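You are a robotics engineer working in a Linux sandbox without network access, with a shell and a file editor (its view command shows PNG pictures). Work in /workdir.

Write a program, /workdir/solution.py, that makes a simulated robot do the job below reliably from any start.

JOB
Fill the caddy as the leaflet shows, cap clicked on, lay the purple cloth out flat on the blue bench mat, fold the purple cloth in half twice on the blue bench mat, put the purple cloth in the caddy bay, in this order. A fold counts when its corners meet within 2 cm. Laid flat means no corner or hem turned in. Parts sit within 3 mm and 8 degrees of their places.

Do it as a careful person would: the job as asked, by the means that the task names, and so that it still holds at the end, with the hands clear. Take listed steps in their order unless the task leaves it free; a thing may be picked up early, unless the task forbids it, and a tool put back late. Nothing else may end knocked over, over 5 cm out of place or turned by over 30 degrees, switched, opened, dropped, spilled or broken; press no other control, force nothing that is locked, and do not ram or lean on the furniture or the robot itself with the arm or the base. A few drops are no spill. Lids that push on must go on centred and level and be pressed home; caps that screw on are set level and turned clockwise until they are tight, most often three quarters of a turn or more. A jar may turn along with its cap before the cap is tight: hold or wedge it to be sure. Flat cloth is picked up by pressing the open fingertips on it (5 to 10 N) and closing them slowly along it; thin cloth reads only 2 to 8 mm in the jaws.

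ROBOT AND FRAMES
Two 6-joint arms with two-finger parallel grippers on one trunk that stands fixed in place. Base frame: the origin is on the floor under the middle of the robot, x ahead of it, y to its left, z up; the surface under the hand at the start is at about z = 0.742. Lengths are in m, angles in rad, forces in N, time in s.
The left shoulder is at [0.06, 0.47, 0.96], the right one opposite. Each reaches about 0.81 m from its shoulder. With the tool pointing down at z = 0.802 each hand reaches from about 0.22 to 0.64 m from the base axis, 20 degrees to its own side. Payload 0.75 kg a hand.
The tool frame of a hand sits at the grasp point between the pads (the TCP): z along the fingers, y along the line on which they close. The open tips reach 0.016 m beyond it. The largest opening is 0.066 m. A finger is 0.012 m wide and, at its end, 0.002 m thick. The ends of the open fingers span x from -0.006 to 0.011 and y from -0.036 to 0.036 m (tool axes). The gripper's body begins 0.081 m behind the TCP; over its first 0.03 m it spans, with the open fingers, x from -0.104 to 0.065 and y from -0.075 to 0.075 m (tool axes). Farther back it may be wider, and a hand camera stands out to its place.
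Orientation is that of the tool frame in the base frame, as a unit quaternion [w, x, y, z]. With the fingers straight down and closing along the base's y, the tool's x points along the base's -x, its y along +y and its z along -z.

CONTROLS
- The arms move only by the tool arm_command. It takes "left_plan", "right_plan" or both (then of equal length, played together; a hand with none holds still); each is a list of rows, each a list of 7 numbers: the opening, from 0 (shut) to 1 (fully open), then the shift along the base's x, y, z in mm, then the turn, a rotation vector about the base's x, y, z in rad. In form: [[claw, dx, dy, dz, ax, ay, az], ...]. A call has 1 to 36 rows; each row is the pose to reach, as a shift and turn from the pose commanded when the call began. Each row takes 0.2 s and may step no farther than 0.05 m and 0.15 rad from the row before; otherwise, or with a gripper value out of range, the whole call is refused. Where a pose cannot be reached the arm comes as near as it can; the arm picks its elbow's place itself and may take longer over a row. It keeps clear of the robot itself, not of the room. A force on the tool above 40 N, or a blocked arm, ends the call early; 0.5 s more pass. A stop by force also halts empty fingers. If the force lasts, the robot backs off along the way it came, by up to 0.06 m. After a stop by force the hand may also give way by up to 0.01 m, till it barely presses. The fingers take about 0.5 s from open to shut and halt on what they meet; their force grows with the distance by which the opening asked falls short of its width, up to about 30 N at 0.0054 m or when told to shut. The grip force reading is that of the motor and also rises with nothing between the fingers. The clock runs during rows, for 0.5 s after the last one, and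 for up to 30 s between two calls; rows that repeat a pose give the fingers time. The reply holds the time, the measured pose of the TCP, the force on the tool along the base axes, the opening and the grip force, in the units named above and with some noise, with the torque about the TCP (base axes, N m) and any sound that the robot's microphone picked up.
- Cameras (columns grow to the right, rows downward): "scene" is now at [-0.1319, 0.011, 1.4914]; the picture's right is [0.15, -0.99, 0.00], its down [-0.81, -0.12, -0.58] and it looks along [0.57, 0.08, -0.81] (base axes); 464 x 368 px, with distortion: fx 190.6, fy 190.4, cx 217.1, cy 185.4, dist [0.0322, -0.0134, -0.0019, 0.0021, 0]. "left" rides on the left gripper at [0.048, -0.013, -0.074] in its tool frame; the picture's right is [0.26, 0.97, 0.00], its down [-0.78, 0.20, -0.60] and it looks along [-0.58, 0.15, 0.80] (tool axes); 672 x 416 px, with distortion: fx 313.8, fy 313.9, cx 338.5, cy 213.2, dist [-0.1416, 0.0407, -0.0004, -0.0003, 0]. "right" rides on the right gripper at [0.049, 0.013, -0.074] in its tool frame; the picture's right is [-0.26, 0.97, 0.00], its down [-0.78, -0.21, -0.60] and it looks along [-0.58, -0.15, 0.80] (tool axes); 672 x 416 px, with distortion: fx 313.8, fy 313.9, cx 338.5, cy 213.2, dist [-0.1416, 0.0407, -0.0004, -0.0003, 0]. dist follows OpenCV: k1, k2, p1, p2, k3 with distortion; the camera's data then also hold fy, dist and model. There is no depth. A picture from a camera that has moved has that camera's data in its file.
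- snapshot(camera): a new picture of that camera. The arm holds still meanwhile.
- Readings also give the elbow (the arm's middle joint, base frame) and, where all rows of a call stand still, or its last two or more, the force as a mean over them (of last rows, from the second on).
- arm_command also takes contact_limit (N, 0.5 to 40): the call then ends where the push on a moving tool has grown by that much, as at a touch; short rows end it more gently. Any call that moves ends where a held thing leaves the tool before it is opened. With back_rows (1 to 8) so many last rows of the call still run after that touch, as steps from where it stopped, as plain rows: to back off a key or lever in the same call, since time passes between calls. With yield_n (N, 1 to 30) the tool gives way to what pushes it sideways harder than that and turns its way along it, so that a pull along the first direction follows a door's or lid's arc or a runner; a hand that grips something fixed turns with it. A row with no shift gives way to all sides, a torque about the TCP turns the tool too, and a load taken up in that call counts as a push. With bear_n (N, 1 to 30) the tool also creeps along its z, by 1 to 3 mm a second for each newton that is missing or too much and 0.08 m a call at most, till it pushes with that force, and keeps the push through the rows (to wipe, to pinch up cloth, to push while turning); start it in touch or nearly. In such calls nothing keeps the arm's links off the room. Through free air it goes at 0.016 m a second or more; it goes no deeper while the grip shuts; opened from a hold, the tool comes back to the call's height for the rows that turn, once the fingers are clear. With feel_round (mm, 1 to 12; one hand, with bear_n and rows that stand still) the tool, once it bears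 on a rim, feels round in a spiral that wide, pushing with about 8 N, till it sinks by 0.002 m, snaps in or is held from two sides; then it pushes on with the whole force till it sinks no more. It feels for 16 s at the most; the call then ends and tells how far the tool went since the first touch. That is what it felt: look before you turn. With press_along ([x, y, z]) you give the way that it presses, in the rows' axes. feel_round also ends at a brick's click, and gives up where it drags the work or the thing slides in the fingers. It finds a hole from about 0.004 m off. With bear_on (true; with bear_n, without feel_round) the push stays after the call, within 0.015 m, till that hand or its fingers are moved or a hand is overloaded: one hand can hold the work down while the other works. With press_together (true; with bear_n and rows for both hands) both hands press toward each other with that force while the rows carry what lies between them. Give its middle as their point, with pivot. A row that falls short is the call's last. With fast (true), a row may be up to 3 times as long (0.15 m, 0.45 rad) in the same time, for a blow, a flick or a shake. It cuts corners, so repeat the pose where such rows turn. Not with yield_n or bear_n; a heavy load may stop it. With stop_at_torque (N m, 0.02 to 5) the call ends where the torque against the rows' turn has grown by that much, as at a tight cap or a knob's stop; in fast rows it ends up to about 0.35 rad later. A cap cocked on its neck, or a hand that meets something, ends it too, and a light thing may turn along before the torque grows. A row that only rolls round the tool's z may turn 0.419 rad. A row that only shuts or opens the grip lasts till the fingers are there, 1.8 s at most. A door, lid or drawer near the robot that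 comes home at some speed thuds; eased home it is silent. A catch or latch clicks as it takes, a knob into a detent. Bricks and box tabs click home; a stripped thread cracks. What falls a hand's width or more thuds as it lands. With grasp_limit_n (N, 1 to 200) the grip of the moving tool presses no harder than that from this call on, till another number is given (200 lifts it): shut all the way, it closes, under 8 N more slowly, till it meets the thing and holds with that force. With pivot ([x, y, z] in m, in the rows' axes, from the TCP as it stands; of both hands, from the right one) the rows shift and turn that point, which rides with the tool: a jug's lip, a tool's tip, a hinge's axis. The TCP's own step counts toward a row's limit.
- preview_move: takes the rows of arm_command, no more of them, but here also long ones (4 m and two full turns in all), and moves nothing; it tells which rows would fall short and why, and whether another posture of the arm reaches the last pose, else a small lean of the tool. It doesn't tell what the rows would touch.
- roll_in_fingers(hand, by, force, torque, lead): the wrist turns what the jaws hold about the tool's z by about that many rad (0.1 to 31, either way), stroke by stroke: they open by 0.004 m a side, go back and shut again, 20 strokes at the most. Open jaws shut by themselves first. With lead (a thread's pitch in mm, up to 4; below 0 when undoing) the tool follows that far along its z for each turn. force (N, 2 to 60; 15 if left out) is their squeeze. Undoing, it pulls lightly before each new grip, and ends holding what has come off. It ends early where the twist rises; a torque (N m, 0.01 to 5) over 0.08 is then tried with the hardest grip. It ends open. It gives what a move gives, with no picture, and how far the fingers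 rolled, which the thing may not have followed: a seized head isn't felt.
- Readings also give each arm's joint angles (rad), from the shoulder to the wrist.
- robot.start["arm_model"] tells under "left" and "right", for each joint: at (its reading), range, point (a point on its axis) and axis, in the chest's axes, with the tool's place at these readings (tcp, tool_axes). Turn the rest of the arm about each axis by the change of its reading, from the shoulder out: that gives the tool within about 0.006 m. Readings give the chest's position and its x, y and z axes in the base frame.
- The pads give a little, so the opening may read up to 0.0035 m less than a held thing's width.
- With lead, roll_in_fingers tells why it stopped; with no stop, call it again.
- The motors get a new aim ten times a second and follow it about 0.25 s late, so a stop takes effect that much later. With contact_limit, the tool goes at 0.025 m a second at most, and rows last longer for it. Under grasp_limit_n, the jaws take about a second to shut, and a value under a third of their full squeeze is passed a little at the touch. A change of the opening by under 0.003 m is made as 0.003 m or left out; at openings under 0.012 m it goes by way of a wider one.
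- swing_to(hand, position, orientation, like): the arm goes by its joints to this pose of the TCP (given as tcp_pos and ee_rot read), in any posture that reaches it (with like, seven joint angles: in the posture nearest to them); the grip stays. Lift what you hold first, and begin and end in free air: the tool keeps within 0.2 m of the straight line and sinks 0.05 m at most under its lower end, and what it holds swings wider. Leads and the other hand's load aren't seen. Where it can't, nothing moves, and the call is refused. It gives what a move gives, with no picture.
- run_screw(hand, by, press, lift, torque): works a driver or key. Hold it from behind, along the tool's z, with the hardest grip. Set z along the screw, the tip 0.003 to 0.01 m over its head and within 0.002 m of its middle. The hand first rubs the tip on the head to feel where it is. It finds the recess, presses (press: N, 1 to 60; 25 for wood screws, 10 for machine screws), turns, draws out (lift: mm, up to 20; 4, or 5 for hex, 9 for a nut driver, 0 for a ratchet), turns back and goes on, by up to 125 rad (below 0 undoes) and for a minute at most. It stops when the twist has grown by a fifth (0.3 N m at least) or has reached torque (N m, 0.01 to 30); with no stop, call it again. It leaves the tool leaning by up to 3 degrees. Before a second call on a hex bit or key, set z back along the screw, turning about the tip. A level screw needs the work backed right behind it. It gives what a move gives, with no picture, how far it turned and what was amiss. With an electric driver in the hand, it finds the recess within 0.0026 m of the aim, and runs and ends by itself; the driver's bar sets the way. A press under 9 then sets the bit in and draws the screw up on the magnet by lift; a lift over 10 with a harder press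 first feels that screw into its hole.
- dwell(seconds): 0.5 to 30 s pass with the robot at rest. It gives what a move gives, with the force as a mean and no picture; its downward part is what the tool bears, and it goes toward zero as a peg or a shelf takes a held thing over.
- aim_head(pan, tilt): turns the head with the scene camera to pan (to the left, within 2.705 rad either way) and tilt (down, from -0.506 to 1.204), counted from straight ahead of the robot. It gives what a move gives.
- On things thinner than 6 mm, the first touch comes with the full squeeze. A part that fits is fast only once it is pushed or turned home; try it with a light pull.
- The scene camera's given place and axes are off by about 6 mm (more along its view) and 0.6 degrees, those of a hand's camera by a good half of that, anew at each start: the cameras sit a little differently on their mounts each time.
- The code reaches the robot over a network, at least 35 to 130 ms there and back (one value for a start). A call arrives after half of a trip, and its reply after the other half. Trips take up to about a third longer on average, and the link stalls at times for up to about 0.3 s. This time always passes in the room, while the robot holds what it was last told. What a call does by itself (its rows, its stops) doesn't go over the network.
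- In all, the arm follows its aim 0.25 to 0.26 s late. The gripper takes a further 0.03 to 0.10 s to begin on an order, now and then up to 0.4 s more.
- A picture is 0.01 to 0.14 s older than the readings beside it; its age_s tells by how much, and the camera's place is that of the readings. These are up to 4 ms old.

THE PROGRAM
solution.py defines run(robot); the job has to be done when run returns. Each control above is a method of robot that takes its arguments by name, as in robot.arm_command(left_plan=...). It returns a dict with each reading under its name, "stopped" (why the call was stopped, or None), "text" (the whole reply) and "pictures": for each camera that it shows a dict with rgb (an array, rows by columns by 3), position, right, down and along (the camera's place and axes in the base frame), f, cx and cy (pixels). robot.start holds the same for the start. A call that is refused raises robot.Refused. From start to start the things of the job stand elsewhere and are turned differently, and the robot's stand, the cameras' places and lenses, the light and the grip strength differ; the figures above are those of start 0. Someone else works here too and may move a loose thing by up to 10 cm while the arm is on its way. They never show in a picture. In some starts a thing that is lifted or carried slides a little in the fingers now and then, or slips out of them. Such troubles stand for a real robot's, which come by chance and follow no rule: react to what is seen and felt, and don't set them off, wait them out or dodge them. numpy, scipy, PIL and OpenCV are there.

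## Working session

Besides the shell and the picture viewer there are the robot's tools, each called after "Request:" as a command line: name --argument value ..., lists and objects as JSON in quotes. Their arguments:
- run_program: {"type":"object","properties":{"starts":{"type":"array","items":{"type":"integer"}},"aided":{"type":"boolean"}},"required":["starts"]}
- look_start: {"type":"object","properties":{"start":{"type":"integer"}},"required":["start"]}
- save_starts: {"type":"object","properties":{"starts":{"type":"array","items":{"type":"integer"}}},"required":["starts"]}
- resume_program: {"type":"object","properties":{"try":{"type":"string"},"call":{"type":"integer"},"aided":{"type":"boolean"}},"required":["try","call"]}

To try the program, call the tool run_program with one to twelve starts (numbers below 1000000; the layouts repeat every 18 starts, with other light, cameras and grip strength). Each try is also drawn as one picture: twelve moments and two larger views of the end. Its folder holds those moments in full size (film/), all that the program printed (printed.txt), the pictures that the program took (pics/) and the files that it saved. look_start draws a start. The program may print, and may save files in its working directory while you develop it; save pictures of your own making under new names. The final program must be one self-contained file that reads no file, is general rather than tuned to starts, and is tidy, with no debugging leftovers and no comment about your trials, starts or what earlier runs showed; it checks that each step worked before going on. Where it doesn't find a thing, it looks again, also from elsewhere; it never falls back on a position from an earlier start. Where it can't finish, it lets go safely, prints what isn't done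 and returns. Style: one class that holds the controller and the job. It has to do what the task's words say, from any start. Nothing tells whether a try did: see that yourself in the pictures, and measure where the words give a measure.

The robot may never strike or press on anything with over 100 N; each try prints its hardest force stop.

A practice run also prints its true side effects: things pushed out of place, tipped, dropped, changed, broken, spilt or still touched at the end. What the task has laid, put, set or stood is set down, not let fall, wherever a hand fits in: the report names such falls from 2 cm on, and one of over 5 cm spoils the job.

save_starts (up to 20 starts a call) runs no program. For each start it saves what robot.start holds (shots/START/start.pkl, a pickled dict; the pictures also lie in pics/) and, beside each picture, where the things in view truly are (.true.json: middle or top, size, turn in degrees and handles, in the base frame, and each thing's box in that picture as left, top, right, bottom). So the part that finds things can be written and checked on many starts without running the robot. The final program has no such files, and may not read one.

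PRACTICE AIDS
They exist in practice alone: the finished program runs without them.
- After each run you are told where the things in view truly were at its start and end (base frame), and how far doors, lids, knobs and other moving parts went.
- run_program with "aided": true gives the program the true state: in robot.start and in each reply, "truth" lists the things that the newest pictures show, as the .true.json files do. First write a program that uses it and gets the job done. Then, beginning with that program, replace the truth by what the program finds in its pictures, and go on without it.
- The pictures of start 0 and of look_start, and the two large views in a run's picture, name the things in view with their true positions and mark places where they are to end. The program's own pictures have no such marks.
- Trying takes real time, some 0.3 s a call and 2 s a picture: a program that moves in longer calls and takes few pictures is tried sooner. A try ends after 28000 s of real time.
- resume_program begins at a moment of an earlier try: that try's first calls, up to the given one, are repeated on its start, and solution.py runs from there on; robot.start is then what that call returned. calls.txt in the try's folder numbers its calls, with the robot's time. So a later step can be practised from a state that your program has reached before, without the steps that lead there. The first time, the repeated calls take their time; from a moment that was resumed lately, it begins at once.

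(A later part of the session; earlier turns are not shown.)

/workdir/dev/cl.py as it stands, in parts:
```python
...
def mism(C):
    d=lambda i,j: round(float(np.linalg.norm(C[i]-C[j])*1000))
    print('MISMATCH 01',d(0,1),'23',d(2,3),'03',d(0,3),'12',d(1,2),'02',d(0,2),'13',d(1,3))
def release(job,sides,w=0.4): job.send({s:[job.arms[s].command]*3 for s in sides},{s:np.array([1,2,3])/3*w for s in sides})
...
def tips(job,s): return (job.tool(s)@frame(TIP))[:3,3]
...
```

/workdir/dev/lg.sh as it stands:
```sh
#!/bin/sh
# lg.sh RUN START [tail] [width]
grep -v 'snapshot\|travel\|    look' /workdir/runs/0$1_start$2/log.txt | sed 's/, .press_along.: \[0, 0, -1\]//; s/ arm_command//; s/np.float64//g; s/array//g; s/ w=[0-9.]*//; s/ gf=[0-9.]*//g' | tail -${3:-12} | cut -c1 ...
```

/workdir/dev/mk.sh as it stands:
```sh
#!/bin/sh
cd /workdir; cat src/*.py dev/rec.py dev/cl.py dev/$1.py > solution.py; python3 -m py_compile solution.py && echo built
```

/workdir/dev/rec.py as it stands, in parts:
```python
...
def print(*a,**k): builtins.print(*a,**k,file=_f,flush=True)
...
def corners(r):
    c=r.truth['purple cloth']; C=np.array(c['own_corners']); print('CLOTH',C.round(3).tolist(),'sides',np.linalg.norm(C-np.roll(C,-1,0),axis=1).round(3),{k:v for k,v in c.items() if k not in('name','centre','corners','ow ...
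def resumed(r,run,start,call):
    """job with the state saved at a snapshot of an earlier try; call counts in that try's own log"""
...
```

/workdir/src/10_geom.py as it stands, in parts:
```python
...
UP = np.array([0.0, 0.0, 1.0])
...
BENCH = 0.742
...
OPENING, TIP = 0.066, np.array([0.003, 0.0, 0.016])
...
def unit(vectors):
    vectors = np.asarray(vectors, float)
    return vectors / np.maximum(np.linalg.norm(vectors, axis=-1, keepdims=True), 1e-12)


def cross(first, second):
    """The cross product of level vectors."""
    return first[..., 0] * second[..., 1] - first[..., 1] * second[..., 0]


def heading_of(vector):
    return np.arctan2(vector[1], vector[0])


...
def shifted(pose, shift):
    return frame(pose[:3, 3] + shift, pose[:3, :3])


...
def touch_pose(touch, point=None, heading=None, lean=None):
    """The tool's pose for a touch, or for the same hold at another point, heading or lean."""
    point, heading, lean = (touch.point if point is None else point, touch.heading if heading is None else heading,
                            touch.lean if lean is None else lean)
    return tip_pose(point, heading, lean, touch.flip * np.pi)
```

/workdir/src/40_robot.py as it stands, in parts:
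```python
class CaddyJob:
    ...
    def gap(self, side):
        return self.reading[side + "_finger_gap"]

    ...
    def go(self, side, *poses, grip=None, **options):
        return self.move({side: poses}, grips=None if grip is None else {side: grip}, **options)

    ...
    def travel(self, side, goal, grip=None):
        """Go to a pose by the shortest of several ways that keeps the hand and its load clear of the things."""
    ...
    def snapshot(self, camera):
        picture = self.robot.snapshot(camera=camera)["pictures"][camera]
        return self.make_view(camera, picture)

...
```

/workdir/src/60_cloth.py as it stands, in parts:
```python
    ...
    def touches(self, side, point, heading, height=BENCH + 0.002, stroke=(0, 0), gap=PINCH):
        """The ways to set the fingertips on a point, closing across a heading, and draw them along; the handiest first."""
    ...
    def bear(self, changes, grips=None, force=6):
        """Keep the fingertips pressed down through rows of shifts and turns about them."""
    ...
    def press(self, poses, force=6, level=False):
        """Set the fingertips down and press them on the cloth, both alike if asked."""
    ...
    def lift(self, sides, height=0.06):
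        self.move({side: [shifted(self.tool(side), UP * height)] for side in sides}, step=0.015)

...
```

```bash
cd /workdir; cat dev/cl.py; cat dev/rec.py; for e in e10 e12 e17 e18 e27 e30; do echo "## $e"; cat dev/$e.py; done; cat dev/sh.sh
```

```text
def near(outline,p):
    cs=cloth_corners(outline); c=min(cs,key=lambda c:np.linalg.norm(c.point-p[:2]))
    print('   corner',c.point,'off',((c.point-p[:2])*1000).round(0),'score',round(c.score,2),'runs',c.runs,'rank',[x is c for x in cs].index(True))
    if np.linalg.norm(c.point-p[:2])>0.03: raise Trouble('corner hidden')
    return c
def inside(o,p): return cv2.pointPolygonTest(o.points.astype(np.float32),tuple(map(float,p)),True)
def bopts(job,s,c,right,point=None):
    B=c.hems[int(right)]; A=np.array([-B[1],B[0]])*np.sign(cross(B,c.inward))
    return job.touches(s,c.point+B*(0.008+PINCH/2)+A*0.012,heading_of(A))
def drag(job,r,c,goal,hg,s='left'):
    T=bopts(job,s,c,True)[0]; print('   drag',T.point,round(T.heading,2),T.flip,round(T.lean,1))
    job.travel(s,shifted(T.pose,UP*0.07),grip=PINCH/OPENING); c=job.close_up(s,c)
    T=min(bopts(job,s,c,True),key=lambda t:abs(t.flip-T.flip)+abs(t.lean-T.lean))
    job.pinch({s:T.pose}); job.snapshot(s)
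    out=bearing(hg-np.pi/2)
    E=[e for e in job.touches(s,goal,hg) if e.flip==T.flip][0]; print('   to',E.flip,round(E.lean,1))
    job.go(s,shifted(job.tool(s),UP*0.015),shifted(E.pose,UP*0.025),step=0.02); job.snapshot(s)
    job.spread({s:E.pose},{s:0.03*out[:2]})
def hang(job,r,o,C,cy,x0,ks=(2,3)):
    cs={'right':near(o,C[ks[0]]),'left':near(o,C[ks[1]])}
    def options(s): return bopts(job,s,cs[s],s=='right')
    T=job.pair_up({s:options(s) for s in SIDES})
    print('   pair',[(t.point,round(t.heading,2),t.flip,round(t.lean,1)) for t in T.values()])
    for s in SIDES[::-1]:
        job.travel(s,shifted(T[s].pose,UP*0.07),grip=PINCH/OPENING); cs[s]=job.close_up(s,cs[s])
        T[s]=min(options(s),key=lambda t:abs(t.flip-T[s].flip)+abs(t.lean-T[s].lean))
    job.pinch({s:T[s].pose for s in SIDES})
    for s in SIDES: job.snapshot(s)
    job.T=T; job.lift(SIDES,0.05)
    run2(job,both(job,cy,x0+0.13,0.93,0.3,0.125),both(job,cy,x0+0.0,1.01,0.2),step=0.03); job.snapshot('scene'); corners(r)
def both(job,cy,x,z,lean=0.0,half=0.136,tilt=0.0):
    return {s:nudge(touch_pose(job.T[s],(x,cy+sg*half,z),-sg*np.pi/2,lean)@frame(TIP),np.r_[0,0,0,0,-tilt,0])@frame(-TIP) for s,sg in SG}
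def lay(job,r,cy,x0,tilt=0.6,half=0.138,h=0.028):
    xe=x0+0.3-0.045
    end={s:[e for e in job.touches(s,(xe,cy+sg*half),-sg*np.pi/2) if e.flip==job.T[s].flip][0] for s,sg in SG}
    lean=max(e.lean for e in end.values())
    run2(job,both(job,cy,x0-0.01,0.985,0.2),both(job,cy,xe-0.04,BENCH+0.065,lean,half,tilt),both(job,cy,xe,BENCH+h,lean,half,tilt),step=0.02); corners_now(job,r)
    job.send({s:[job.arms[s].command]*4 for s in SIDES},{s:np.array([0.12,0.24,0.36,0.48]) for s in SIDES}); corners_now(job,r)
    job.lift(SIDES,0.07)
def corners_now(job,r): job.snapshot('scene'); return corners(r)
def see(job,r,c,side='left'):
    o=job.view_cloth(side,np.array(c)); print('VIEWS',[k for k,x in enumerate(r.log) if x[0]=='snapshot'][-len(job.views):],'area',round(o.area/0.09,3)); del job.views
    return o,corners(r)
def place(job):
    mat=job.belief[30:32]; return np.clip(0,mat[1]+0.09,mat[1]+0.18), mat[0]-0.29+0.008
def slide(job,pts,shifts,heads,force=5):
    T={s:job.touches(s,pts[s],heads[s],stroke=shifts[s],gap=0.0) for s in pts}
    T=job.pair_up(T) if len(T)==2 else {s:t[0] for s,t in T.items()}
    print('   slide',[(t.point,round(t.heading,2),t.flip,round(t.lean,1)) for t in T.values()])
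    for s in T: job.travel(s,shifted(T[s].pose,UP*0.06),grip=0.0)
    job.press({s:t.pose for s,t in T.items()},force)
    n=int(max(np.linalg.norm(v) for v in shifts.values())/0.006)+1
    job.bear({s:np.outer(np.linspace(0,1,n+1)[1:],np.r_[shifts[s],np.zeros(4)]) for s in T},force=force)
    job.lift(T,0.07)
def pk(job): job.travel('right',tool_pose((0.3,-0.45,1.0)))
def hem_near(job,s,p):
    view=job.look(s); view.pose=job.tool(s)@job.arms[s].mount
    o=cloth_outline([view],p-0.12,p+0.12,0.001); P=o.points[o.seen]
    return P[np.argmin(np.linalg.norm(P-p,axis=1))]
def etest(job,r,s,p,inw,opening,outside,force=6,tilt=0.0):
    inw=np.array(inw,float); h=heading_of(inw)+np.pi/2
    h=h if np.cos(h-job.heading(s,p))>0 else h-np.pi
    T=job.touches(s,p+inw*(opening/2-outside),h)[0]
    job.travel(s,shifted(T.pose,UP*0.06),grip=opening/OPENING)
    q=hem_near(job,s,p); print('TEST',s,opening,outside,'hem',q,'gap',job.gap(s))
    pose=touch_pose(T,np.r_[q+inw*(job.gap(s)/2-outside),BENCH+0.002])
    job.press({s:pose},force,level=True); job.snapshot(s)
    count=int(job.gap(s)/0.0045)+1
    job.bear({s:np.zeros((count+2,6))},{s:np.r_[np.linspace(job.gap(s)/OPENING,0,count+1)[1:],0,0]},force)
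    job.lift([s],0.045); job.snapshot(s)
    job.go(s,shifted(pose,UP*0.008),step=0.015)
    job.send({s:[job.arms[s].command]*3},{s:np.array([0.12,0.24,0.36])}); job.lift([s],0.06); job.snapshot(s)
def mism(C):
    d=lambda i,j: round(float(np.linalg.norm(C[i]-C[j])*1000))
    print('MISMATCH 01',d(0,1),'23',d(2,3),'03',d(0,3),'12',d(1,2),'02',d(0,2),'13',d(1,3))
def release(job,sides,w=0.4): job.send({s:[job.arms[s].command]*3 for s in sides},{s:np.array([1,2,3])/3*w for s in sides})
def fold1(job,r,o,C,cy,xs=0.28,tilt=-0.3,h=0.015):
    P=np.array([near(o,c).point for c in C]); mid={'left':(P[0]+P[3])/2,'right':(P[1]+P[2])/2}
    u=unit(mid['left']-mid['right'])
    T=job.pair_up({s:job.touches(s,mid[s]-sg*u*0.014,heading_of(-sg*u)) for s,sg in SG}); job.T=T
    print('   pair',[(t.point,round(t.heading,2),t.flip,round(t.lean,1)) for t in T.values()])
    for s in SIDES[::-1]: job.travel(s,shifted(T[s].pose,UP*0.07),grip=PINCH/OPENING)
    job.pinch({s:T[s].pose for s in SIDES})
    for s in SIDES: job.snapshot(s)
    half=np.linalg.norm(T['left'].point-T['right'].point)/2
    run2(job,both(job,cy,T['left'].point[0],BENCH+0.16,0.1,half),both(job,cy,xs,BENCH+0.16,0.1,half),step=0.02); mism(corners_now(job,r))
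    for s in SIDES: job.snapshot(s)
    run2(job,both(job,cy,xs+0.02,BENCH+0.125,0.1,half),both(job,cy,xs+0.12,BENCH+0.04,0.1,half,tilt),both(job,cy,xs+0.16,BENCH+h,0.1,half,tilt),step=0.015); mism(corners_now(job,r))
    release(job,SIDES); job.lift(SIDES,0.07)
def rect(o):
    (c,(w,h),a)=cv2.minAreaRect(o.points.astype(np.float32)); a=np.radians(a)+(np.pi/2 if h>w else 0)
    u=bearing(a)[:2]; u=u*np.sign(u[1]); print('   rect',np.round(c,4),round(max(w,h),3),round(min(w,h),3),u); return np.array(c),u
def one(T,p,h,lean,tilt): return nudge(touch_pose(T,p,h,lean)@frame(TIP),np.r_[0,0,0,tilt*bearing(h)])@frame(-TIP)
def fold2(job,r,o,off=0.0,force=6,s='right',tilt=0.3,h=0.015):
    c,u=rect(o); v=np.array([u[1],-u[0]])
    T=job.touches(s,c+off*v,heading_of(v))[0]; job.T2=T; print('   T',T.point,round(T.heading,2),T.flip,round(T.lean,1))
    job.travel(s,shifted(T.pose,UP*0.07),grip=PINCH/OPENING)
    job.pinch({s:T.pose},force); job.snapshot(s)
    x,y=T.point[:2]; P=lambda dy,z,t=0.0: one(T,(x,y+dy,BENCH+z),0.0,T.lean,t)
    job.go(s,P(0,0.16),P(0.08,0.16),step=0.02); mism(corners_now(job,r)); job.snapshot(s)
    job.go(s,P(0.06,0.125),P(-0.04,0.04,tilt),P(-0.08,h,tilt),step=0.015); mism(corners_now(job,r))
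    release(job,[s]); job.lift([s],0.07)
def pl(job): job.travel('left',tool_pose((0.3,0.45,1.0)))
def ptest(job,r,s,p,h,force,lift=0.10):
    T=job.touches(s,np.array(p),h)[0]
    job.travel(s,shifted(T.pose,UP*0.07),grip=PINCH/OPENING)
    job.pinch({s:T.pose},force); job.snapshot(s)
    job.lift([s],lift); job.snapshot(s); mism(corners(r)); return T
def hold_pose(point,heading,flip,lean,tilt):
    return frame(point,turn(UP*heading)@turn((tilt,0,0)))@tip_pose((0,0,0),0,lean,flip*np.pi)
def hold_opts(job,s,point,heading,flip,lean=0.2,tilt=0.0,obstacles=None,n=25):
    O=[(abs(l-lean)+1.5*abs(t-tilt),l,t) for l in np.arange(-0.6,0.75,0.1) for t in np.arange(-0.7,0.75,0.1)]; out=[]; pts=hand_points(0.01)
    for c,l,t in sorted(O):
        pose=hold_pose(point,heading,flip,l,t)
        if job.reaches(s,pose) and job.clearance(obstacles,pts,[shifted(pose,UP*0.01)])>0.012:
            out.append(SimpleNamespace(cost=c,pose=pose,lean=l,tilt=t))
            if len(out)>=n: break
    return out
def two(job,flips,c,yaw,half,z,lean=0.2,tilt=0.0):
    """yaw: from the left tips to the right tips; tilt>0: fingers point to the left of yaw"""
    ob=job.obstacles(); d=bearing(yaw)*half; c=np.r_[c,BENCH+z]
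    T=job.pair_up({'left':hold_opts(job,'left',c-d,yaw,flips['left'],lean,tilt,ob),'right':hold_opts(job,'right',c+d,yaw+np.pi,flips['right'],lean,-tilt,ob)})
    if T is None: raise Trouble(f'no pair {c} {yaw}')
    #print('   two',c.round(3),round(yaw,2),[(round(t.lean,1),round(t.tilt,1)) for t in T.values()])
    return {s:t.pose for s,t in T.items()}
def tips(job,s): return (job.tool(s)@frame(TIP))[:3,3]
def lay2(job,r,F,half,a=(0.29,-0.03),Y=-1.2,via=(-0.4,-0.8),look=True):
    d=bearing(Y+np.pi/2)[:2]; a=np.array(a); c=(tips(job,'left')+tips(job,'right'))[:2]/2
    W=[two(job,F,c+(a-c)*(i+1)/(len(via)+1),y,half,0.16,0.3) for i,y in enumerate(via)]+[two(job,F,a,Y,half,0.16,0.3)]
    run2(job,*W,step=0.02); mism(corners_now(job,r))
    run2(job,two(job,F,a+0.02*d,Y,half,0.125,0.3),two(job,F,a+0.12*d,Y,half,0.04,0.3,-0.3),two(job,F,a+0.16*d,Y,half,0.018,0.3,-0.3),step=0.015)
    release(job,SIDES); job.lift(SIDES,0.07); pl(job)
    o,C=see(job,r,a+0.08*d,'right'); mism(C)
def laydown(job,F,half,end,Y,lean,length=0.13,via=2,tilt=-0.3,h=0.018):
    d=bearing(Y+np.pi/2)[:2]; end=np.array(end); a=end-(length+0.03)*d
    l,rr=tips(job,'left'),tips(job,'right'); c=(l+rr)[:2]/2; y0=heading_of(rr-l); H=length+0.03
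    W=[two(job,F,c+(a-c)*i/via,y0+(Y-y0)*i/via,half,H,lean) for i in range(via+1)]
    run2(job,*W,step=0.02); mism(corners_now(job,job.robot))
    run2(job,two(job,F,a+0.02*d,Y,half,length-0.005,lean),two(job,F,end-0.04*d,Y,half,0.04,lean,tilt),two(job,F,end,Y,half,h,lean,tilt),step=0.015)
    release(job,SIDES); job.lift(SIDES,0.07)
def quad(o):
    """corners of a folded sheet: near-left, near-right, far-right, far-left"""
    c,u=rect(o); v=np.array([u[1],-u[0]]); P=o.points-c
    return np.array([o.points[np.argmax(P@(a*v+b*u))] for a,b in((-1,1),(-1,-1),(1,-1),(1,1))]),c,u,v
def laydown2(job,F,half,end,Y,lean,way=1,length=0.13,via=2,tilt=-0.3,h=0.018):
    d=way*bearing(Y+np.pi/2)[:2]; end=np.array(end); a=end-(length+0.03)*d
    l,rr=tips(job,'left'),tips(job,'right'); c=(l+rr)[:2]/2; y0=heading_of(rr-l); H=length+0.03
    W=[two(job,F,c,y0,half,0.07,lean)]+[two(job,F,c+(a-c)*i/via,y0+(Y-y0)*i/via,half,H,lean) for i in range(via+1)]
    run2(job,*W,step=0.02); mism(corners_now(job,job.robot))
    for s in SIDES: job.snapshot(s)
    run2(job,two(job,F,a+0.02*d,Y,half,length-0.005,lean),two(job,F,end-0.04*d,Y,half,0.04,lean,tilt*way),two(job,F,end,Y,half,h,lean,tilt*way),step=0.015)
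    mism(corners_now(job,job.robot))
    release(job,SIDES); job.lift(SIDES,0.07)
def scoop(job,r,s,p,inw,opening=0.056,outside=0.010,tilt=0.06,force=8,share=0.5,lift=0.05,pics=True,h=None):
    inw=np.r_[unit(inw[:2]),0]; p=np.r_[p[:2],0]
    O=[t for hh in (heading_of(inw)+np.pi/2,) for t in job.touches(s,p+inw*(opening/2-outside),hh,gap=opening)]; T=O[0]
    print('SCOOP',s,T.point,round(T.heading,2),T.flip,round(T.lean,1))
    job.travel(s,shifted(T.pose,UP*0.05),grip=opening/OPENING)
    q=np.r_[hem_near(job,s,p[:2]),BENCH+0.003]; print('   hem',q,'gap',job.gap(s))
    rot=np.r_[0,0,0,np.cross(inw,UP)*tilt]
    pose=nudge(touch_pose(T,q+inw*(job.gap(s)/2-outside))@frame(TIP),rot)@frame(-TIP)
    job.press({s:pose},force)
    for _ in range(3):
        ax=job.tool(s)[:3,1]; err=tilt-ax[2]*np.sign(ax@inw)
        if abs(err)>0.008: job.bear({s:[np.r_[0,0,0,np.cross(inw,UP)*(err+0.004*np.sign(err))]]*3},force=force)
    def rep(): 
        ax=job.tool(s)[:3,1]; t=tips(job,s); g=job.gap(s); print('   outer',round(((t-q)@inw-g/2)*1000,1),'inner',round(((t-q)@inw+g/2)*1000,1),'z',round((t[2]-BENCH)*1000,1),'tilt',round(ax[2]*np.sign(ax@inw),3),'gap',g)
        if pics: job.snapshot(s)
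    rep()
    for g1 in (0.028,0.0):
        g0=job.gap(s); n=int((g0-g1)/0.0045)+1; gs=np.r_[np.linspace(g0,g1,n+1)[1:],g1]
        job.bear({s:np.outer((g0-gs)*share+0.006*(g1>0)*(share>0),np.r_[inw,0,0,0])},{s:gs/OPENING},force); rep()
    job.lift([s],lift); job.snapshot(s); return T
def stow(job,r,T,depth=0.125,s='right'):
    bay=carry(job.landmark('caddy'),(-0.034,0,0.004)); ob=job.obstacles()
    def P(dy,z,tilt=0.0): return hold_opts(job,s,bay+(0,dy,z),T.heading_end,T.flip,0.0,tilt,ob,1)[0].pose
    job.lift([s],0.13); mism(corners_now(job,r)); job.snapshot(s)
    job.go(s,P(0.09,depth+0.06),P(0.072,depth+0.02),step=0.02); mism(corners_now(job,r))
    sg=np.cos(T.heading_end)
    job.go(s,P(0.06,depth-0.005),P(0.02,0.10,0.2*sg),P(-0.03,0.05,0.4*sg),P(-0.05,0.02,0.5*sg),step=0.015); mism(corners_now(job,r))
    release(job,[s],0.35); job.go(s,P(-0.07,0.06,0.4*sg),P(-0.07,0.12,0.2*sg),step=0.015)
    job.travel(s,tool_pose(bay+(0.0,0,0.24),0,-0.1),grip=1.0); job.snapshot(s); mism(corners(r))
def uv(C,u,v,o): print('   uv',[(round((c[:2]-o)@u*1000),round((c[:2]-o)@v*1000),round((c[2]-BENCH)*1000)) for c in C])
def stroke(job,s,shift,force=5,tol=0.0012):
    goal=tips(job,s)[:2]+shift
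    for i in range(5):
        d=goal-tips(job,s)[:2]; L=np.linalg.norm(d); print('     stroke',(d*1000).round(1))
        if L<tol: break
        d=d*(1+0.003/L*(i==0)); n=int(L/0.005)+2
        job.bear({s:np.outer(np.linspace(0,1,n+1)[1:],np.r_[d,np.zeros(4)])},force=force)
def fold2h(job,r,N,M,inset,end,raise_=0.025):
    v=unit(M-N); u=np.array([-v[1],v[0]]); job.u,job.v,job.N=u,v,N
    O={'left':job.touches('left',N+v*0.01,heading_of(v)),'right':job.touches('right',M-v*inset,heading_of(-v))}
    T=job.pair_up(O); print('   pair',[(t.point,round(t.heading,2),t.flip,round(t.lean,1),round(t.cost,2)) for t in T.values()]); job.T=T
    job.travel('right',shifted(T['right'].pose,UP*0.05),grip=PINCH/OPENING)
    job.pinch({'right':T['right'].pose}); job.lift(['right'],raise_)
    job.travel('left',shifted(T['left'].pose,UP*0.045-np.r_[v,0]*0.02),grip=PINCH/OPENING)
    view=job.look('left'); view.pose=job.tool('left')@job.arms['left'].mount; uv(corners(r),u,v,N)
    o=cloth_outline([view],N-0.12,N+0.12,0.001); P=o.points[o.seen]-N
    P=P[(np.abs(P@u)<0.035)&(P@v<0.05)]; d=np.median((P@v)[np.abs(P@u)>0.012]); print('hem',d)
    pose=touch_pose(T['left'],np.r_[N+v*(d+0.003),BENCH+0.002])
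    job.go('left',shifted(pose,UP*0.012-np.r_[v,0]*0.004),step=0.015)
    job.press({'left':pose},6,level=True); job.snapshot('left')
    job.pinch({'left':pose}); job.snapshot('left'); uv([tips(job,'left'),tips(job,'right')],u,v,N); uv(corners(r),u,v,N)
    laydown2(job,{s:T[s].flip for s in SIDES},(0.1475-0.006-inset)/2,end,heading_of(v),0.5,way=-1); job.snapshot('right'); uv(corners(r),u,v,N); pl(job)
    o,C=see(job,r,np.array(end)+0.07*u,'right'); mism(C)
def sled(job,r,T,s='right',lead=0.058):
    bay=carry(job.landmark('caddy'),(-0.034,0,0.004)); ob=job.obstacles(); sg=np.cos(T.heading_end)
    def P(dy,z,tilt=0.0): return hold_opts(job,s,bay+(0,dy,z),T.heading_end,T.flip,0.0,tilt*sg,ob,1)[0].pose
    mism(corners_now(job,r))
    job.go(s,P(0.15,0.04,0.4),P(0.10,0.055,0.5),step=0.015); mism(corners_now(job,r))
    job.go(s,P(0.0,0.055,0.5),P(-lead+0.01,0.04,0.5),P(-lead,0.02,0.5),step=0.015); mism(corners_now(job,r))
    release(job,[s],0.35); job.go(s,P(-lead-0.015,0.06,0.4),P(-lead-0.015,0.12,0.2),step=0.015)
    job.travel(s,tool_pose(bay+(0.0,0,0.24),0,-0.1),grip=1.0); job.snapshot(s); mism(corners(r))
def sled2(job,r,T,s='right',lead=0.035):
    bay=carry(job.landmark('caddy'),(-0.034,0,0.004)); ob=job.obstacles(); sg=np.cos(T.heading_end)
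    def P(dy,z,tilt=0.0): return hold_opts(job,s,bay+(0,dy,z),T.heading_end,T.flip,0.0,tilt*sg,ob,1)[0].pose
    mism(corners_now(job,r))
    job.go(s,P(0.15,0.05,0.4),P(0.10,0.06,0.5),step=0.015); mism(corners_now(job,r))
    job.go(s,P(0.02,0.06,0.5),P(-lead+0.015,0.03,0.6),P(-lead,0.010,0.6),step=0.015); mism(corners_now(job,r)); job.snapshot(s)
    release(job,[s],0.4); job.go(s,P(-lead-0.045,0.065,0.5),P(-lead-0.045,0.12,0.2),step=0.015)
    job.travel(s,tool_pose(bay+(0.0,0,0.24),0,-0.1),grip=1.0); job.snapshot(s); mism(corners(r))
def closeness(job,poses,gap=PINCH):
    P=hand_points(gap); return cKDTree(carry(poses['left'],P)).query(carry(poses['right'],P))[0].min()
def peel(job,r,Nt,Nb,M,end):
    v=unit(M-(Nt+Nb)/2); u=np.array([-v[1],v[0]]); V=np.r_[v,0]; job.u,job.v,job.N=u,v,Nb; hv=heading_of(v); ob=job.obstacles()
    R=[t for t in job.touches('right',Nt+v*0.018,hv+np.pi) if t.flip==1][0]
    L=[t for t in job.touches('left',Nb+v*0.012,hv) if t.flip==0]; L=max(L,key=lambda t:t.lean); print(R.lean,L.lean)
    job.travel('right',shifted(R.pose,UP*0.05),grip=PINCH/OPENING); job.pinch({'right':R.pose}); uv([tips(job,'right')],u,v,Nb)
    def held(dv,z): 
        O=hold_opts(job,'right',np.r_[Nt+v*dv,BENCH+z],hv+np.pi,1,0.75,0.0,ob,5); print('  held',dv,z,round(O[0].lean,1),round(O[0].tilt,1)); return O[0].pose
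    back=held(0.06,0.045); print('close',closeness(job,{'left':L.pose,'right':back}),closeness(job,{'left':shifted(L.pose,UP*0.04-V*0.02),'right':back}))
    job.go('right',back,step=0.015)
    job.travel('left',shifted(L.pose,UP*0.04-V*0.02),grip=PINCH/OPENING); job.snapshot('left'); uv(corners(r),u,v,Nb)
    job.go('left',shifted(L.pose,UP*0.012),step=0.015); job.press({'left':L.pose},6,level=True); job.snapshot('left'); uv([tips(job,'left')],u,v,Nb)
    job.pinch({'left':L.pose}); job.snapshot('left'); uv([tips(job,'left')],u,v,Nb); uv(corners(r),u,v,Nb)
    fw=held(0.040,0.025); print('close',closeness(job,{'left':job.tool('left'),'right':fw},0.01))
    job.go('right',fw,step=0.01); job.snapshot('right'); release(job,['right'],0.3); job.go('right',shifted(job.tool('right'),UP*0.05+V*0.03),step=0.015); job.snapshot('right'); uv(corners(r),u,v,Nb)
    R=job.pair_up({'left':[SimpleNamespace(cost=0,pose=job.tool('left'))],'right':[t for t in job.touches('right',M-v*0.012,hv+np.pi) if t.flip==1]})['right']
    job.go('right',shifted(R.pose,UP*0.05),grip=PINCH/OPENING); job.snapshot('right'); job.pinch({'right':R.pose}); uv([tips(job,'left'),tips(job,'right')],u,v,Nb); job.snapshot('right')
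    laydown2(job,{'left':0,'right':1},0.062,end,hv,0.5,way=-1); job.snapshot('right'); uv(corners(r),u,v,Nb); pl(job)
    o,C=see(job,r,np.array(end)+0.07*u,'right'); mism(C)

# ---- development harness
import pickle, time, builtins
np.set_printoptions(precision=4,suppress=True,linewidth=200)
_f=open('log.txt','w')
def print(*a,**k): builtins.print(*a,**k,file=_f,flush=True)
def dumps_state(job):
    d={k:v for k,v in vars(job).items() if k not in('robot','reading','views')}
    d['arms']={h:SimpleNamespace(**{k:v for k,v in vars(a).items() if k!='first_picture'}) for h,a in job.arms.items()}
    return pickle.dumps(d)
class Rec:
    def __init__(s,robot):
        s.robot=robot; s.start=robot.start; s.Refused=robot.Refused; s.log=[]; s.truth={}; s.job=None; s.keep('start',{},robot.start)
    def keep(s,name,kw,r):
        for t in r.get('truth') or []: s.truth[t['name']]=t
        r=dict(r)
        if 'pictures' in r: r['pictures']={c:dict(p,rgb=cv2.imencode('.png',np.ascontiguousarray(p['rgb'][...,::-1]))[1].tobytes()) for c,p in r['pictures'].items()}
        if s.job is not None: r['state']=dumps_state(s.job)
        s.log.append((name,kw,r))
    def __getattr__(s,name):
        def f(**kw):
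            t=time.time(); r=getattr(s.robot,name)(**kw); r['wall']=time.time()-t
            s.keep(name,kw,r)
            if 'clock' in r:
                keys=('clock','left_','right_','chest','head pan')
                extra=' | '.join(l for l in r['text'].split('\n') if not l.startswith(keys) and 'joints allow' not in l)
                hs=[h for h in SIDES if h+'_plan' in kw]
                print(f"  #{len(s.log)-1} t={r['clock']} {name}",*[f"{h[0]} n={len(kw[h+'_plan'])} p={r[h+'_tcp_pos']} F={r[h+'_contact_force']} gap={r[h+'_finger_gap']} gf={r[h+'_finger_force']}" for h in hs],{k:v for k,v in kw.items() if not k.endswith('_plan')} or '',f"w={r['wall']:.1f}",extra[:300])
            else: print(f"  #{len(s.log)-1} {name} {kw if name=='snapshot' else ''}")
            return r
        return f
    def save(s): pickle.dump(s.log,open('log.pkl','wb'))
def run(robot):
    r=Rec(robot)
    try: main(r)
    except Exception:
        import traceback; traceback.print_exc(file=_f); builtins.print(traceback.format_exc()[-600:])
    finally: r.save()
_B=[[0.642,-0.187],[0.648,-0.327],[0.667,-0.368],[0.497,-0.221],[0.631,-0.42],[0.647,-0.424],[0.472,-0.297],[0.524,-0.116],[0.514,-0.4],[0.522,-0.335],[0.729,-0.419],[0.661,-0.244],[0.5,-0.089],[0.531,-0.405],[0.588,-0.456],[0.437,-0.096],[0.549,-0.109],[0.605,-0.136]]
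def layout(r): return int(np.argmin(np.linalg.norm(np.array(_B)-r.truth['screen cleaner bottle']['centre'][:2],axis=1)))
def corners(r):
    c=r.truth['purple cloth']; C=np.array(c['own_corners']); print('CLOTH',C.round(3).tolist(),'sides',np.linalg.norm(C-np.roll(C,-1,0),axis=1).round(3),{k:v for k,v in c.items() if k not in('name','centre','corners','own_corners','box')}); return C
def resumed(r,run,start,call):
    """job with the state saved at a snapshot of an earlier try; call counts in that try's own log"""
    log=pickle.load(open(f'/workdir/runs/{run:03d}_start{start}/log.pkl','rb'))
    job=CaddyJob.__new__(CaddyJob); job.__dict__.update(pickle.loads(log[call][2]['state'])); job.robot=r; r.job=job
    job.reading=next((x[2] for x in log[call::-1] if 'left_tcp_pos' in x[2]))
    first=pickle.load(open(f'/workdir/shots/{start}/start.pkl','rb')) if start<18 else None
    for h,a in job.arms.items(): a.first_picture=first['pictures'][h]
    for x in log[:call+1]:
        for t in x[2].get('truth') or []: r.truth[t['name']]=t
    return job
def reach_pose(job,side,p,lo=0.0,roll=0.0):
    h=job.heading(side,p)
    for lean in np.arange(lo,0.95,0.1):
        pose=tip_pose(p,h,lean,roll)
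        if job.reaches(side,pose,shifted(pose,UP*0.06)): return pose
    raise Trouble('unreachable')
def overview(job,r,c,side='left'):
    p=np.array([c[0],c[1],1.08]); h=job.heading(side,p); p-=0.08*bearing(h)
    job.travel(side,tool_pose(p,h,-0.25),grip=1.0); job.look(side); return corners(r)
def level_pose(job,side,p,h):
    for lean in np.arange(0,0.8,0.05):
        pose=tip_pose(np.r_[p[:2],BENCH+0.002],h,lean)
        if job.reaches(side,pose,shifted(pose,UP*0.05)): print('    lean',round(lean,2)); return pose
    raise Trouble('unreachable')
def run2(job,*ps,**kw): return job.move({s:[p[s] for p in ps] for s in ps[0]},**kw)
SG=(('left',1),('right',-1))
## e10
def main(r):
    job=CaddyJob(r); r.job=job
    job.survey(); job.travel('right',tool_pose((0.3,-0.45,1.0))); job.survey_left()
    cy,x0=place(job)
    o,C=see(job,r,r.truth['purple cloth']['centre'][:2])
    drag(job,r,near(o,C[2]),np.array([max(0.29,x0+0.06),-0.06]),1.1)
    o,C=see(job,r,(0.35,0.08))
    for i in range(2):
        hang(job,r,o,C,cy,x0); lay(job,r,cy,x0)
        job.travel('right',tool_pose((0.3,-0.45,1.0)))
        o,C=see(job,r,(x0+0.15,cy))
## e12
def main(r):
    job=resumed(r,25,1,10); cy,x0=place(job); C=corners(r)
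    a,b=C[0,:2],C[1,:2]
    slide(job,{'left':a+(0.025,-0.015),'right':b+(0.025,0.015)},{'left':np.array([-0.052,0.006]),'right':np.array([-0.066,-0.006])},{'left':0.0,'right':0.0})
    pk(job)
    o,C=see(job,r,(x0+0.15,cy))
## e17
def main(r):
    job=resumed(r,38,1,21); half=np.linalg.norm(tips(job,'left')-tips(job,'right'))/2; print(half)
    laydown(job,{'left':0,'right':0},half,(0.425,-0.025),-np.pi/2-0.4,0.1); pl(job)
    o,C=see(job,r,(0.36,0),'right'); mism(C)
    Q,c,u,v=quad(o); print(Q)
    M=(Q[2]+Q[3])/2; N=(Q[0]+Q[1])/2; M=M+v*(((o.points-M)@v)[np.abs((o.points-M)@u)<0.03].max()); v=unit(M-N)
    O={'left':job.touches('left',N+v*0.03,heading_of(v)),'right':job.touches('right',M-v*0.014,heading_of(-v))}
    T=job.pair_up(O); print('   pair',[(t.point,round(t.heading,2),t.flip,round(t.lean,1),round(t.cost,2)) for t in T.values()]); job.T=T; job.u,job.v,job.N=u,v,N
    job.travel('right',shifted(T['right'].pose,UP*0.05),grip=PINCH/OPENING)
    job.pinch({'right':T['right'].pose}); job.lift(['right'],0.025)
    job.travel('left',shifted(T['left'].pose,UP*0.045-np.r_[v,0]*0.02),grip=PINCH/OPENING); job.snapshot('left'); mism(corners(r)); print(tips(job,'right'))
## e18
def main(r):
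    job=resumed(r,40,1,19); u,v,N,T=job.u,job.v,job.N,job.T
    view=job.look('left'); view.pose=job.tool('left')@job.arms['left'].mount
    o=cloth_outline([view],N-0.12,N+0.12,0.001); P=o.points[o.seen]-N
    P=P[(np.abs(P@u)<0.035)&(P@v<0.05)]; print([(int(a*1000),int(b*1000)) for a,b in zip(P[::3]@u,P[::3]@v)])
    d=np.median((P@v)[np.abs(P@u)>0.015]); print('hem',d)
    pose=touch_pose(T['left'],np.r_[N+v*(d+0.007),BENCH+0.002])
    job.go('left',shifted(pose,UP*0.012-np.r_[v,0]*0.004),step=0.015)
    job.press({'left':pose},6,level=True); job.snapshot('left')
    job.pinch({'left':pose}); job.snapshot('left'); print(tips(job,'left'),tips(job,'right'))
    laydown2(job,{'left':0,'right':1},0.0635,(0.35,-0.10),-0.41,0.5,way=-1); pl(job)
    o,C=see(job,r,(0.37,-0.03),'right'); mism(C)
## e27
def main(r):
    job=resumed(r,41,1,25); u=job.u
    T=scoop(job,r,'right',np.array([0.35,-0.112]),u,tilt=0.06,opening=0.066,outside=0.007,force=6,lift=0.03)
    T.heading_end=np.pi*(np.cos(T.heading)<0); sled2(job,r,T)
## e30
def main(r):
    job=resumed(r,38,1,21); F={'left':0,'right':0}; x,y=0.35,-0.02
    def KK(half,z,yaw,lean,tilt,dy=0.0,dx=0.0,bias=0.0):
        P={s:hold_pose(np.array([x+dx,y+dy+sg*half,BENCH+z]),-sg*(np.pi/2-yaw),0,lean,-sg*tilt+bias) for s,sg in SG}
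        print('   ',[job.reaches(s,P[s]) for s in SIDES],round(closeness(job,P,0.005),3)); return P
    def rep(tag):
        job.snapshot('scene'); C=np.array(r.truth['purple cloth']['own_corners']); print(tag); uv(C,np.array([0,1]),np.array([1,0]),np.array([x,y])); mism(C)
    run2(job,KK(0.13,0.17,0,0.3,0),KK(0.10,0.2,0.6,0.3,0.25),KK(0.06,0.23,1.2,0.0,0.55),step=0.015); rep('half')
    run2(job,KK(0.012,0.25,1.57,-0.3,0.75),step=0.015); rep('together')
    for s in SIDES: job.snapshot(s)
    run2(job,KK(0.012,0.22,1.57,-0.3,0.75,0.08),KK(0.012,0.17,1.57,-0.3,0.75,0.06),KK(0.012,0.10,1.57,-0.3,0.75,-0.02),step=0.015); rep('going')
    run2(job,KK(0.012,0.035,1.57,-0.3,0.75,-0.11),step=0.015); rep('down')
    release(job,SIDES,0.25); run2(job,KK(0.05,0.09,1.57,-0.3,0.75,-0.11),KK(0.12,0.16,1.57,-0.1,0.5,-0.11)); pl(job)
    o,C=see(job,r,(x,y),'right'); mism(C)
#!/bin/sh
# sh.sh RUN START [tail]: the log without plain moves
/workdir/dev/lg.sh $1 $2 999 ${4:-200} | grep -v '^  #[0-9]* t=[0-9.]* [lr] n=[0-9]* p=[^{]*gap=[0-9.]* *$' | grep -v '^    pressed\|^VIEWS\|bear_n.: [0-9]*} *$' | tail -${3:-20}
grep snapshot /workdir/runs/0$1_start$2/log.txt | tr -d "{}'#" | awk '{print $1 substr($4,1,1)}' | tr '\n' ' '; echo
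```

```bash
cd /workdir; cat >> dev/cl.py <<'E'
def squeeze(job,r,s,P,d,depth=0.022,force=8,lift=0.05,opening=0.066,lean=None):
    d=np.r_[unit(d[:2]),0]; P=np.r_[P[:2],0]
    O=job.touches(s,P+d*depth,heading_of(d),gap=opening); T=O[0]
    print('SQUEEZE',s,T.point,round(T.heading,2),T.flip,round(T.lean,1))
    job.travel(s,shifted(T.pose,UP*0.05),grip=opening/OPENING)
    job.press({s:touch_pose(T,np.r_[T.point[:2],BENCH])},force,level=True); job.snapshot(s)
    t=tips(job,s)-P; print('   at depth',round(t@d*1000,1),'side',round(cross(d,t)*1000,1),'z',round((t[2]-BENCH)*1000,1))
    for g1 in (0.028,0.0):
        g0=job.gap(s); n=int((g0-g1)/0.0045)+1; gs=np.r_[np.linspace(g0,g1,n+1)[1:],g1]
        job.bear({s:np.zeros((len(gs),6))},{s:gs/OPENING},force); job.snapshot(s)
    job.lift([s],lift); job.snapshot(s); print('   gap',job.gap(s),'tips',tips(job,s)); corners(r); return T
E
cat > dev/e31.py <<'E'
def main(r):
    job=resumed(r,40,1,10); C=corners(r); mism(C)
    L,R=(C[0]+C[1])/2,(C[2]+C[3])/2
    if np.linalg.norm(C[0]-C[3])<0.05: L,R=(C[0]+C[3])/2,(C[1]+C[2])/2
    if L[1]<R[1]: L,R=R,L
    u=unit((L-R)[:2]); v=np.array([u[1],-u[0]]); print(L,R,u,v)
    off=np.array([0.003,-0.001])
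    for s,P,d in (('right',R,v+u),('left',L,v-u)):
        T=squeeze(job,r,s,P[:2]+off,d,0.020)
        job.go(s,shifted(T.pose,UP*0.008),step=0.015); release(job,[s],0.5); job.lift([s],0.06); job.snapshot(s); mism(corners(r))
        (pk if s=='right' else pl)(job)
E
dev/mk.sh e31; grep -n "" runs/040_start1/calls.txt | sed -n 106,109p; cat dev/z.py dev/view.py
```

```text
built
106:106 214.0 s arm_command
107:107 214.1 s snapshot
108:108 219.7 s arm_command
109:109 221.4 s arm_command
# z.py RUN:START idx cols : crops round the fingertips
import sys,cv2,numpy as np
from view import load,rgb,sheet
log=load(*sys.argv[1].split(':')); ims=[]
ks=[k for p in sys.argv[2].split(',') for k in range(int(p.split('-')[0]),int(p.split('-')[-1])+1) if k<len(log)]
for k in ks:
    for c,p in log[k][2].get('pictures',{}).items():
        if c=='scene' or k==0: continue
        im=cv2.rotate(rgb(p)[:,:,::-1].copy(),cv2.ROTATE_180); im=im[130:390,150:522].copy()
        cv2.putText(im,f'{k}{c[0]}',(5,25),0,0.9,(0,255,255),2); ims.append(im)
sheet(ims,int(sys.argv[3]),'/workdir/pics/a.png',int(sys.argv[4]) if len(sys.argv)>4 else 1500)
import sys,pickle,cv2,numpy as np,glob
def load(run,start='*'):
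    d=sorted(glob.glob(f'/workdir/runs/{int(run):03d}_start{start}'))[0]
    return pickle.load(open(d+'/log.pkl','rb'))
def rgb(p):
    a=p['rgb']
    if isinstance(a,bytes): a=cv2.imdecode(np.frombuffer(a,np.uint8),1)[:,:,::-1].copy()
    return a
def sheet(ims,cols,out,w=None):
    H=max(i.shape[0] for i in ims);W=max(i.shape[1] for i in ims)
    rows=(len(ims)+cols-1)//cols
    S=np.zeros((rows*H,cols*W,3),np.uint8)
    for k,i in enumerate(ims):
        S[k//cols*H:k//cols*H+i.shape[0],k%cols*W:k%cols*W+i.shape[1]]=i
    if w: S=cv2.resize(S,None,fx=w/S.shape[1],fy=w/S.shape[1],interpolation=cv2.INTER_AREA if w<S.shape[1] else cv2.INTER_CUBIC)
    cv2.imwrite(out,S)
if __name__=='__main__':
    log=load(*sys.argv[1].split(':')); sel=sys.argv[2] if len(sys.argv)>2 else 'all'
    cols=int(sys.argv[3]) if len(sys.argv)>3 else 4
    w=int(sys.argv[4]) if len(sys.argv)>4 else 1800
    ims=[]
    for k,(n,kw,r) in enumerate(log):
        if k==0: continue
        for c,p in r.get('pictures',{}).items():
            ok=sel=='all' or sel==c
            for part in sel.split(','):
                if part[0].isdigit():
                    a=part.split('-'); ok|=int(a[0])<=k<=int(a[-1])
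            if not ok: continue
            im=rgb(p)[:,:,::-1].copy()
            if c!='scene': im=cv2.rotate(im,cv2.ROTATE_180)
            else: im=cv2.resize(im[20:260,40:428],(672,416),interpolation=cv2.INTER_CUBIC)
            cv2.putText(im,f'{k} {c}',(5,25),0,0.9,(0,255,255),2)
            ims.append(im)
    sheet(ims,cols,'/workdir/pics/a.png',w)
```

Request:
resume_program --try "040_start1" --call 107 --aided true

```text
start 1: the program ran to its end; ended at 274 s after 30 calls; force stops 0; side effects: none; picture: runs/055_start1/film.png
truly, at the start (base frame, m): screen cleaner bottle middle [0.648, -0.327, 0.791], turned -80.0 degrees; swab tube middle [0.531, -0.343, 0.784], turned -100.0 degrees; dust brush middle [0.499, -0.453, 0.793], turned -108.0 degrees; spray cap middle [0.611, -0.434, 0.756], turned 99.0 degrees; purple cloth middle [0.441, 0.315, 0.755], its own corners [[0.45, 0.382, 0.748], [0.411, 0.316, 0.741], [0.44, 0.197, 0.741], [0.53, 0.372, 0.741]], 24% lying open; blue bench mat top [0.455, -0.15, 0.742], turned -90.0 degrees; caddy bay top [0.301, -0.335, 0.746], turned -90.0 degrees; cleaning caddy middle [0.335, -0.335, 0.757], turned -90.0 degrees; slim battery middle [0.53, -0.665, 0.756], turned -90.0 degrees
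truly, at the end (base frame, m): screen cleaner bottle middle [0.648, -0.327, 0.791], turned -80.0 degrees; swab tube middle [0.531, -0.343, 0.784], turned -100.0 degrees; dust brush middle [0.499, -0.453, 0.793], turned -108.0 degrees; spray cap middle [0.611, -0.434, 0.756], turned 99.0 degrees; purple cloth middle [0.357, 0.005, 0.747], its own corners [[0.358, 0.161, 0.775], [0.235, -0.086, 0.747], [0.238, -0.097, 0.746], [0.355, 0.154, 0.757]], 46% lying open; blue bench mat top [0.455, -0.15, 0.742], turned -90.0 degrees; caddy bay top [0.301, -0.335, 0.746], turned -90.0 degrees; cleaning caddy middle [0.335, -0.335, 0.757], turned -90.0 degrees; red scrap tray middle [0.38, 0.57, 0.754], turned -90.0 degrees; slim battery middle [0.53, -0.665, 0.756], turned -90.0 degrees; back cover middle [0.385, -0.755, 0.748], turned -95.0 degrees; grey bumper middle [0.314, 0.795, 0.771], turned -90.0 degrees; phone bezel middle [0.38, 0.795, 0.77], turned -90.0 degrees; cracked display middle [0.38, 0.795, 0.768], turned -90.0 degrees; rugged phone body middle [0.38, 0.795, 0.763], turned -90.0 degrees; orange bumper middle [0.446, 0.795, 0.771], turned -90.0 degrees
```

```bash
cd /workdir; dev/sh.sh 55 1 30; cd dev; python3 z.py 55:1 0-40 5
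```

```text
CLOTH [[0.354, 0.164, 0.744], [0.24, -0.106, 0.746], [0.241, -0.116, 0.743], [0.354, 0.159, 0.743]] sides [0.293 0.01  0.297 0.005] {'top_z': 0.755, 'lies_open': 0.51}
MISMATCH 01 293 23 297 03 5 12 10 02 302 13 288
[0.354  0.1615 0.7435] [ 0.2405 -0.111   0.7445] [0.3845 0.9231] [ 0.9231 -0.3845]
SQUEEZE right [ 0.262  -0.1044  0.744 ] 0.39 0 -0.0
   at depth 18.6 side 1.0 z -0.4
  #5 t=224.2 r n=10 p=[0.263, -0.1069, 0.7591] F=[-1.5, -0.7, 1.2] gap=0.0275 {'bear_n': 8} stopped in row 10 (right hand): the held thing left the tool; the commanded pose is now the measured one
   gap 0.003 tips [ 0.2633 -0.1052  0.7844]
CLOTH [[0.348, 0.159, 0.744], [0.256, -0.108, 0.792], [0.253, -0.11, 0.789], [0.348, 0.154, 0.743]] sides [0.286 0.005 0.284 0.005] {'top_z': 0.808, 'lies_open': 0.46}
CLOTH [[0.348, 0.159, 0.744], [0.247, -0.111, 0.749], [0.25, -0.119, 0.743], [0.348, 0.153, 0.743]] sides [0.288 0.01  0.289 0.006] {'top_z': 0.771, 'lies_open': 0.49}
MISMATCH 01 288 23 289 03 6 12 10 02 295 13 283
SQUEEZE left [0.3646 0.142  0.744 ] -1.18 0 0.1
   at depth 20.9 side 1.3 z -1.5
   gap 0.0033 tips [0.3618 0.1366 0.7786]
CLOTH [[0.352, 0.147, 0.806], [0.235, -0.085, 0.75], [0.24, -0.097, 0.744], [0.352, 0.149, 0.783]] sides [0.266 0.014 0.273 0.023] {'top_z': 0.806, 'lies_open': 0.45}
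CLOTH [[0.358, 0.161, 0.775], [0.235, -0.086, 0.747], [0.238, -0.097, 0.746], [0.355, 0.154, 0.757]] sides [0.277 0.011 0.277 0.02 ] {'top_z': 0.775, 'lies_open': 0.46}
MISMATCH 01 277 23 277 03 20 12 11 02 286 13 269
4r 6r 8r 10r 14r 19l 21l 23l 25l 29l 
```

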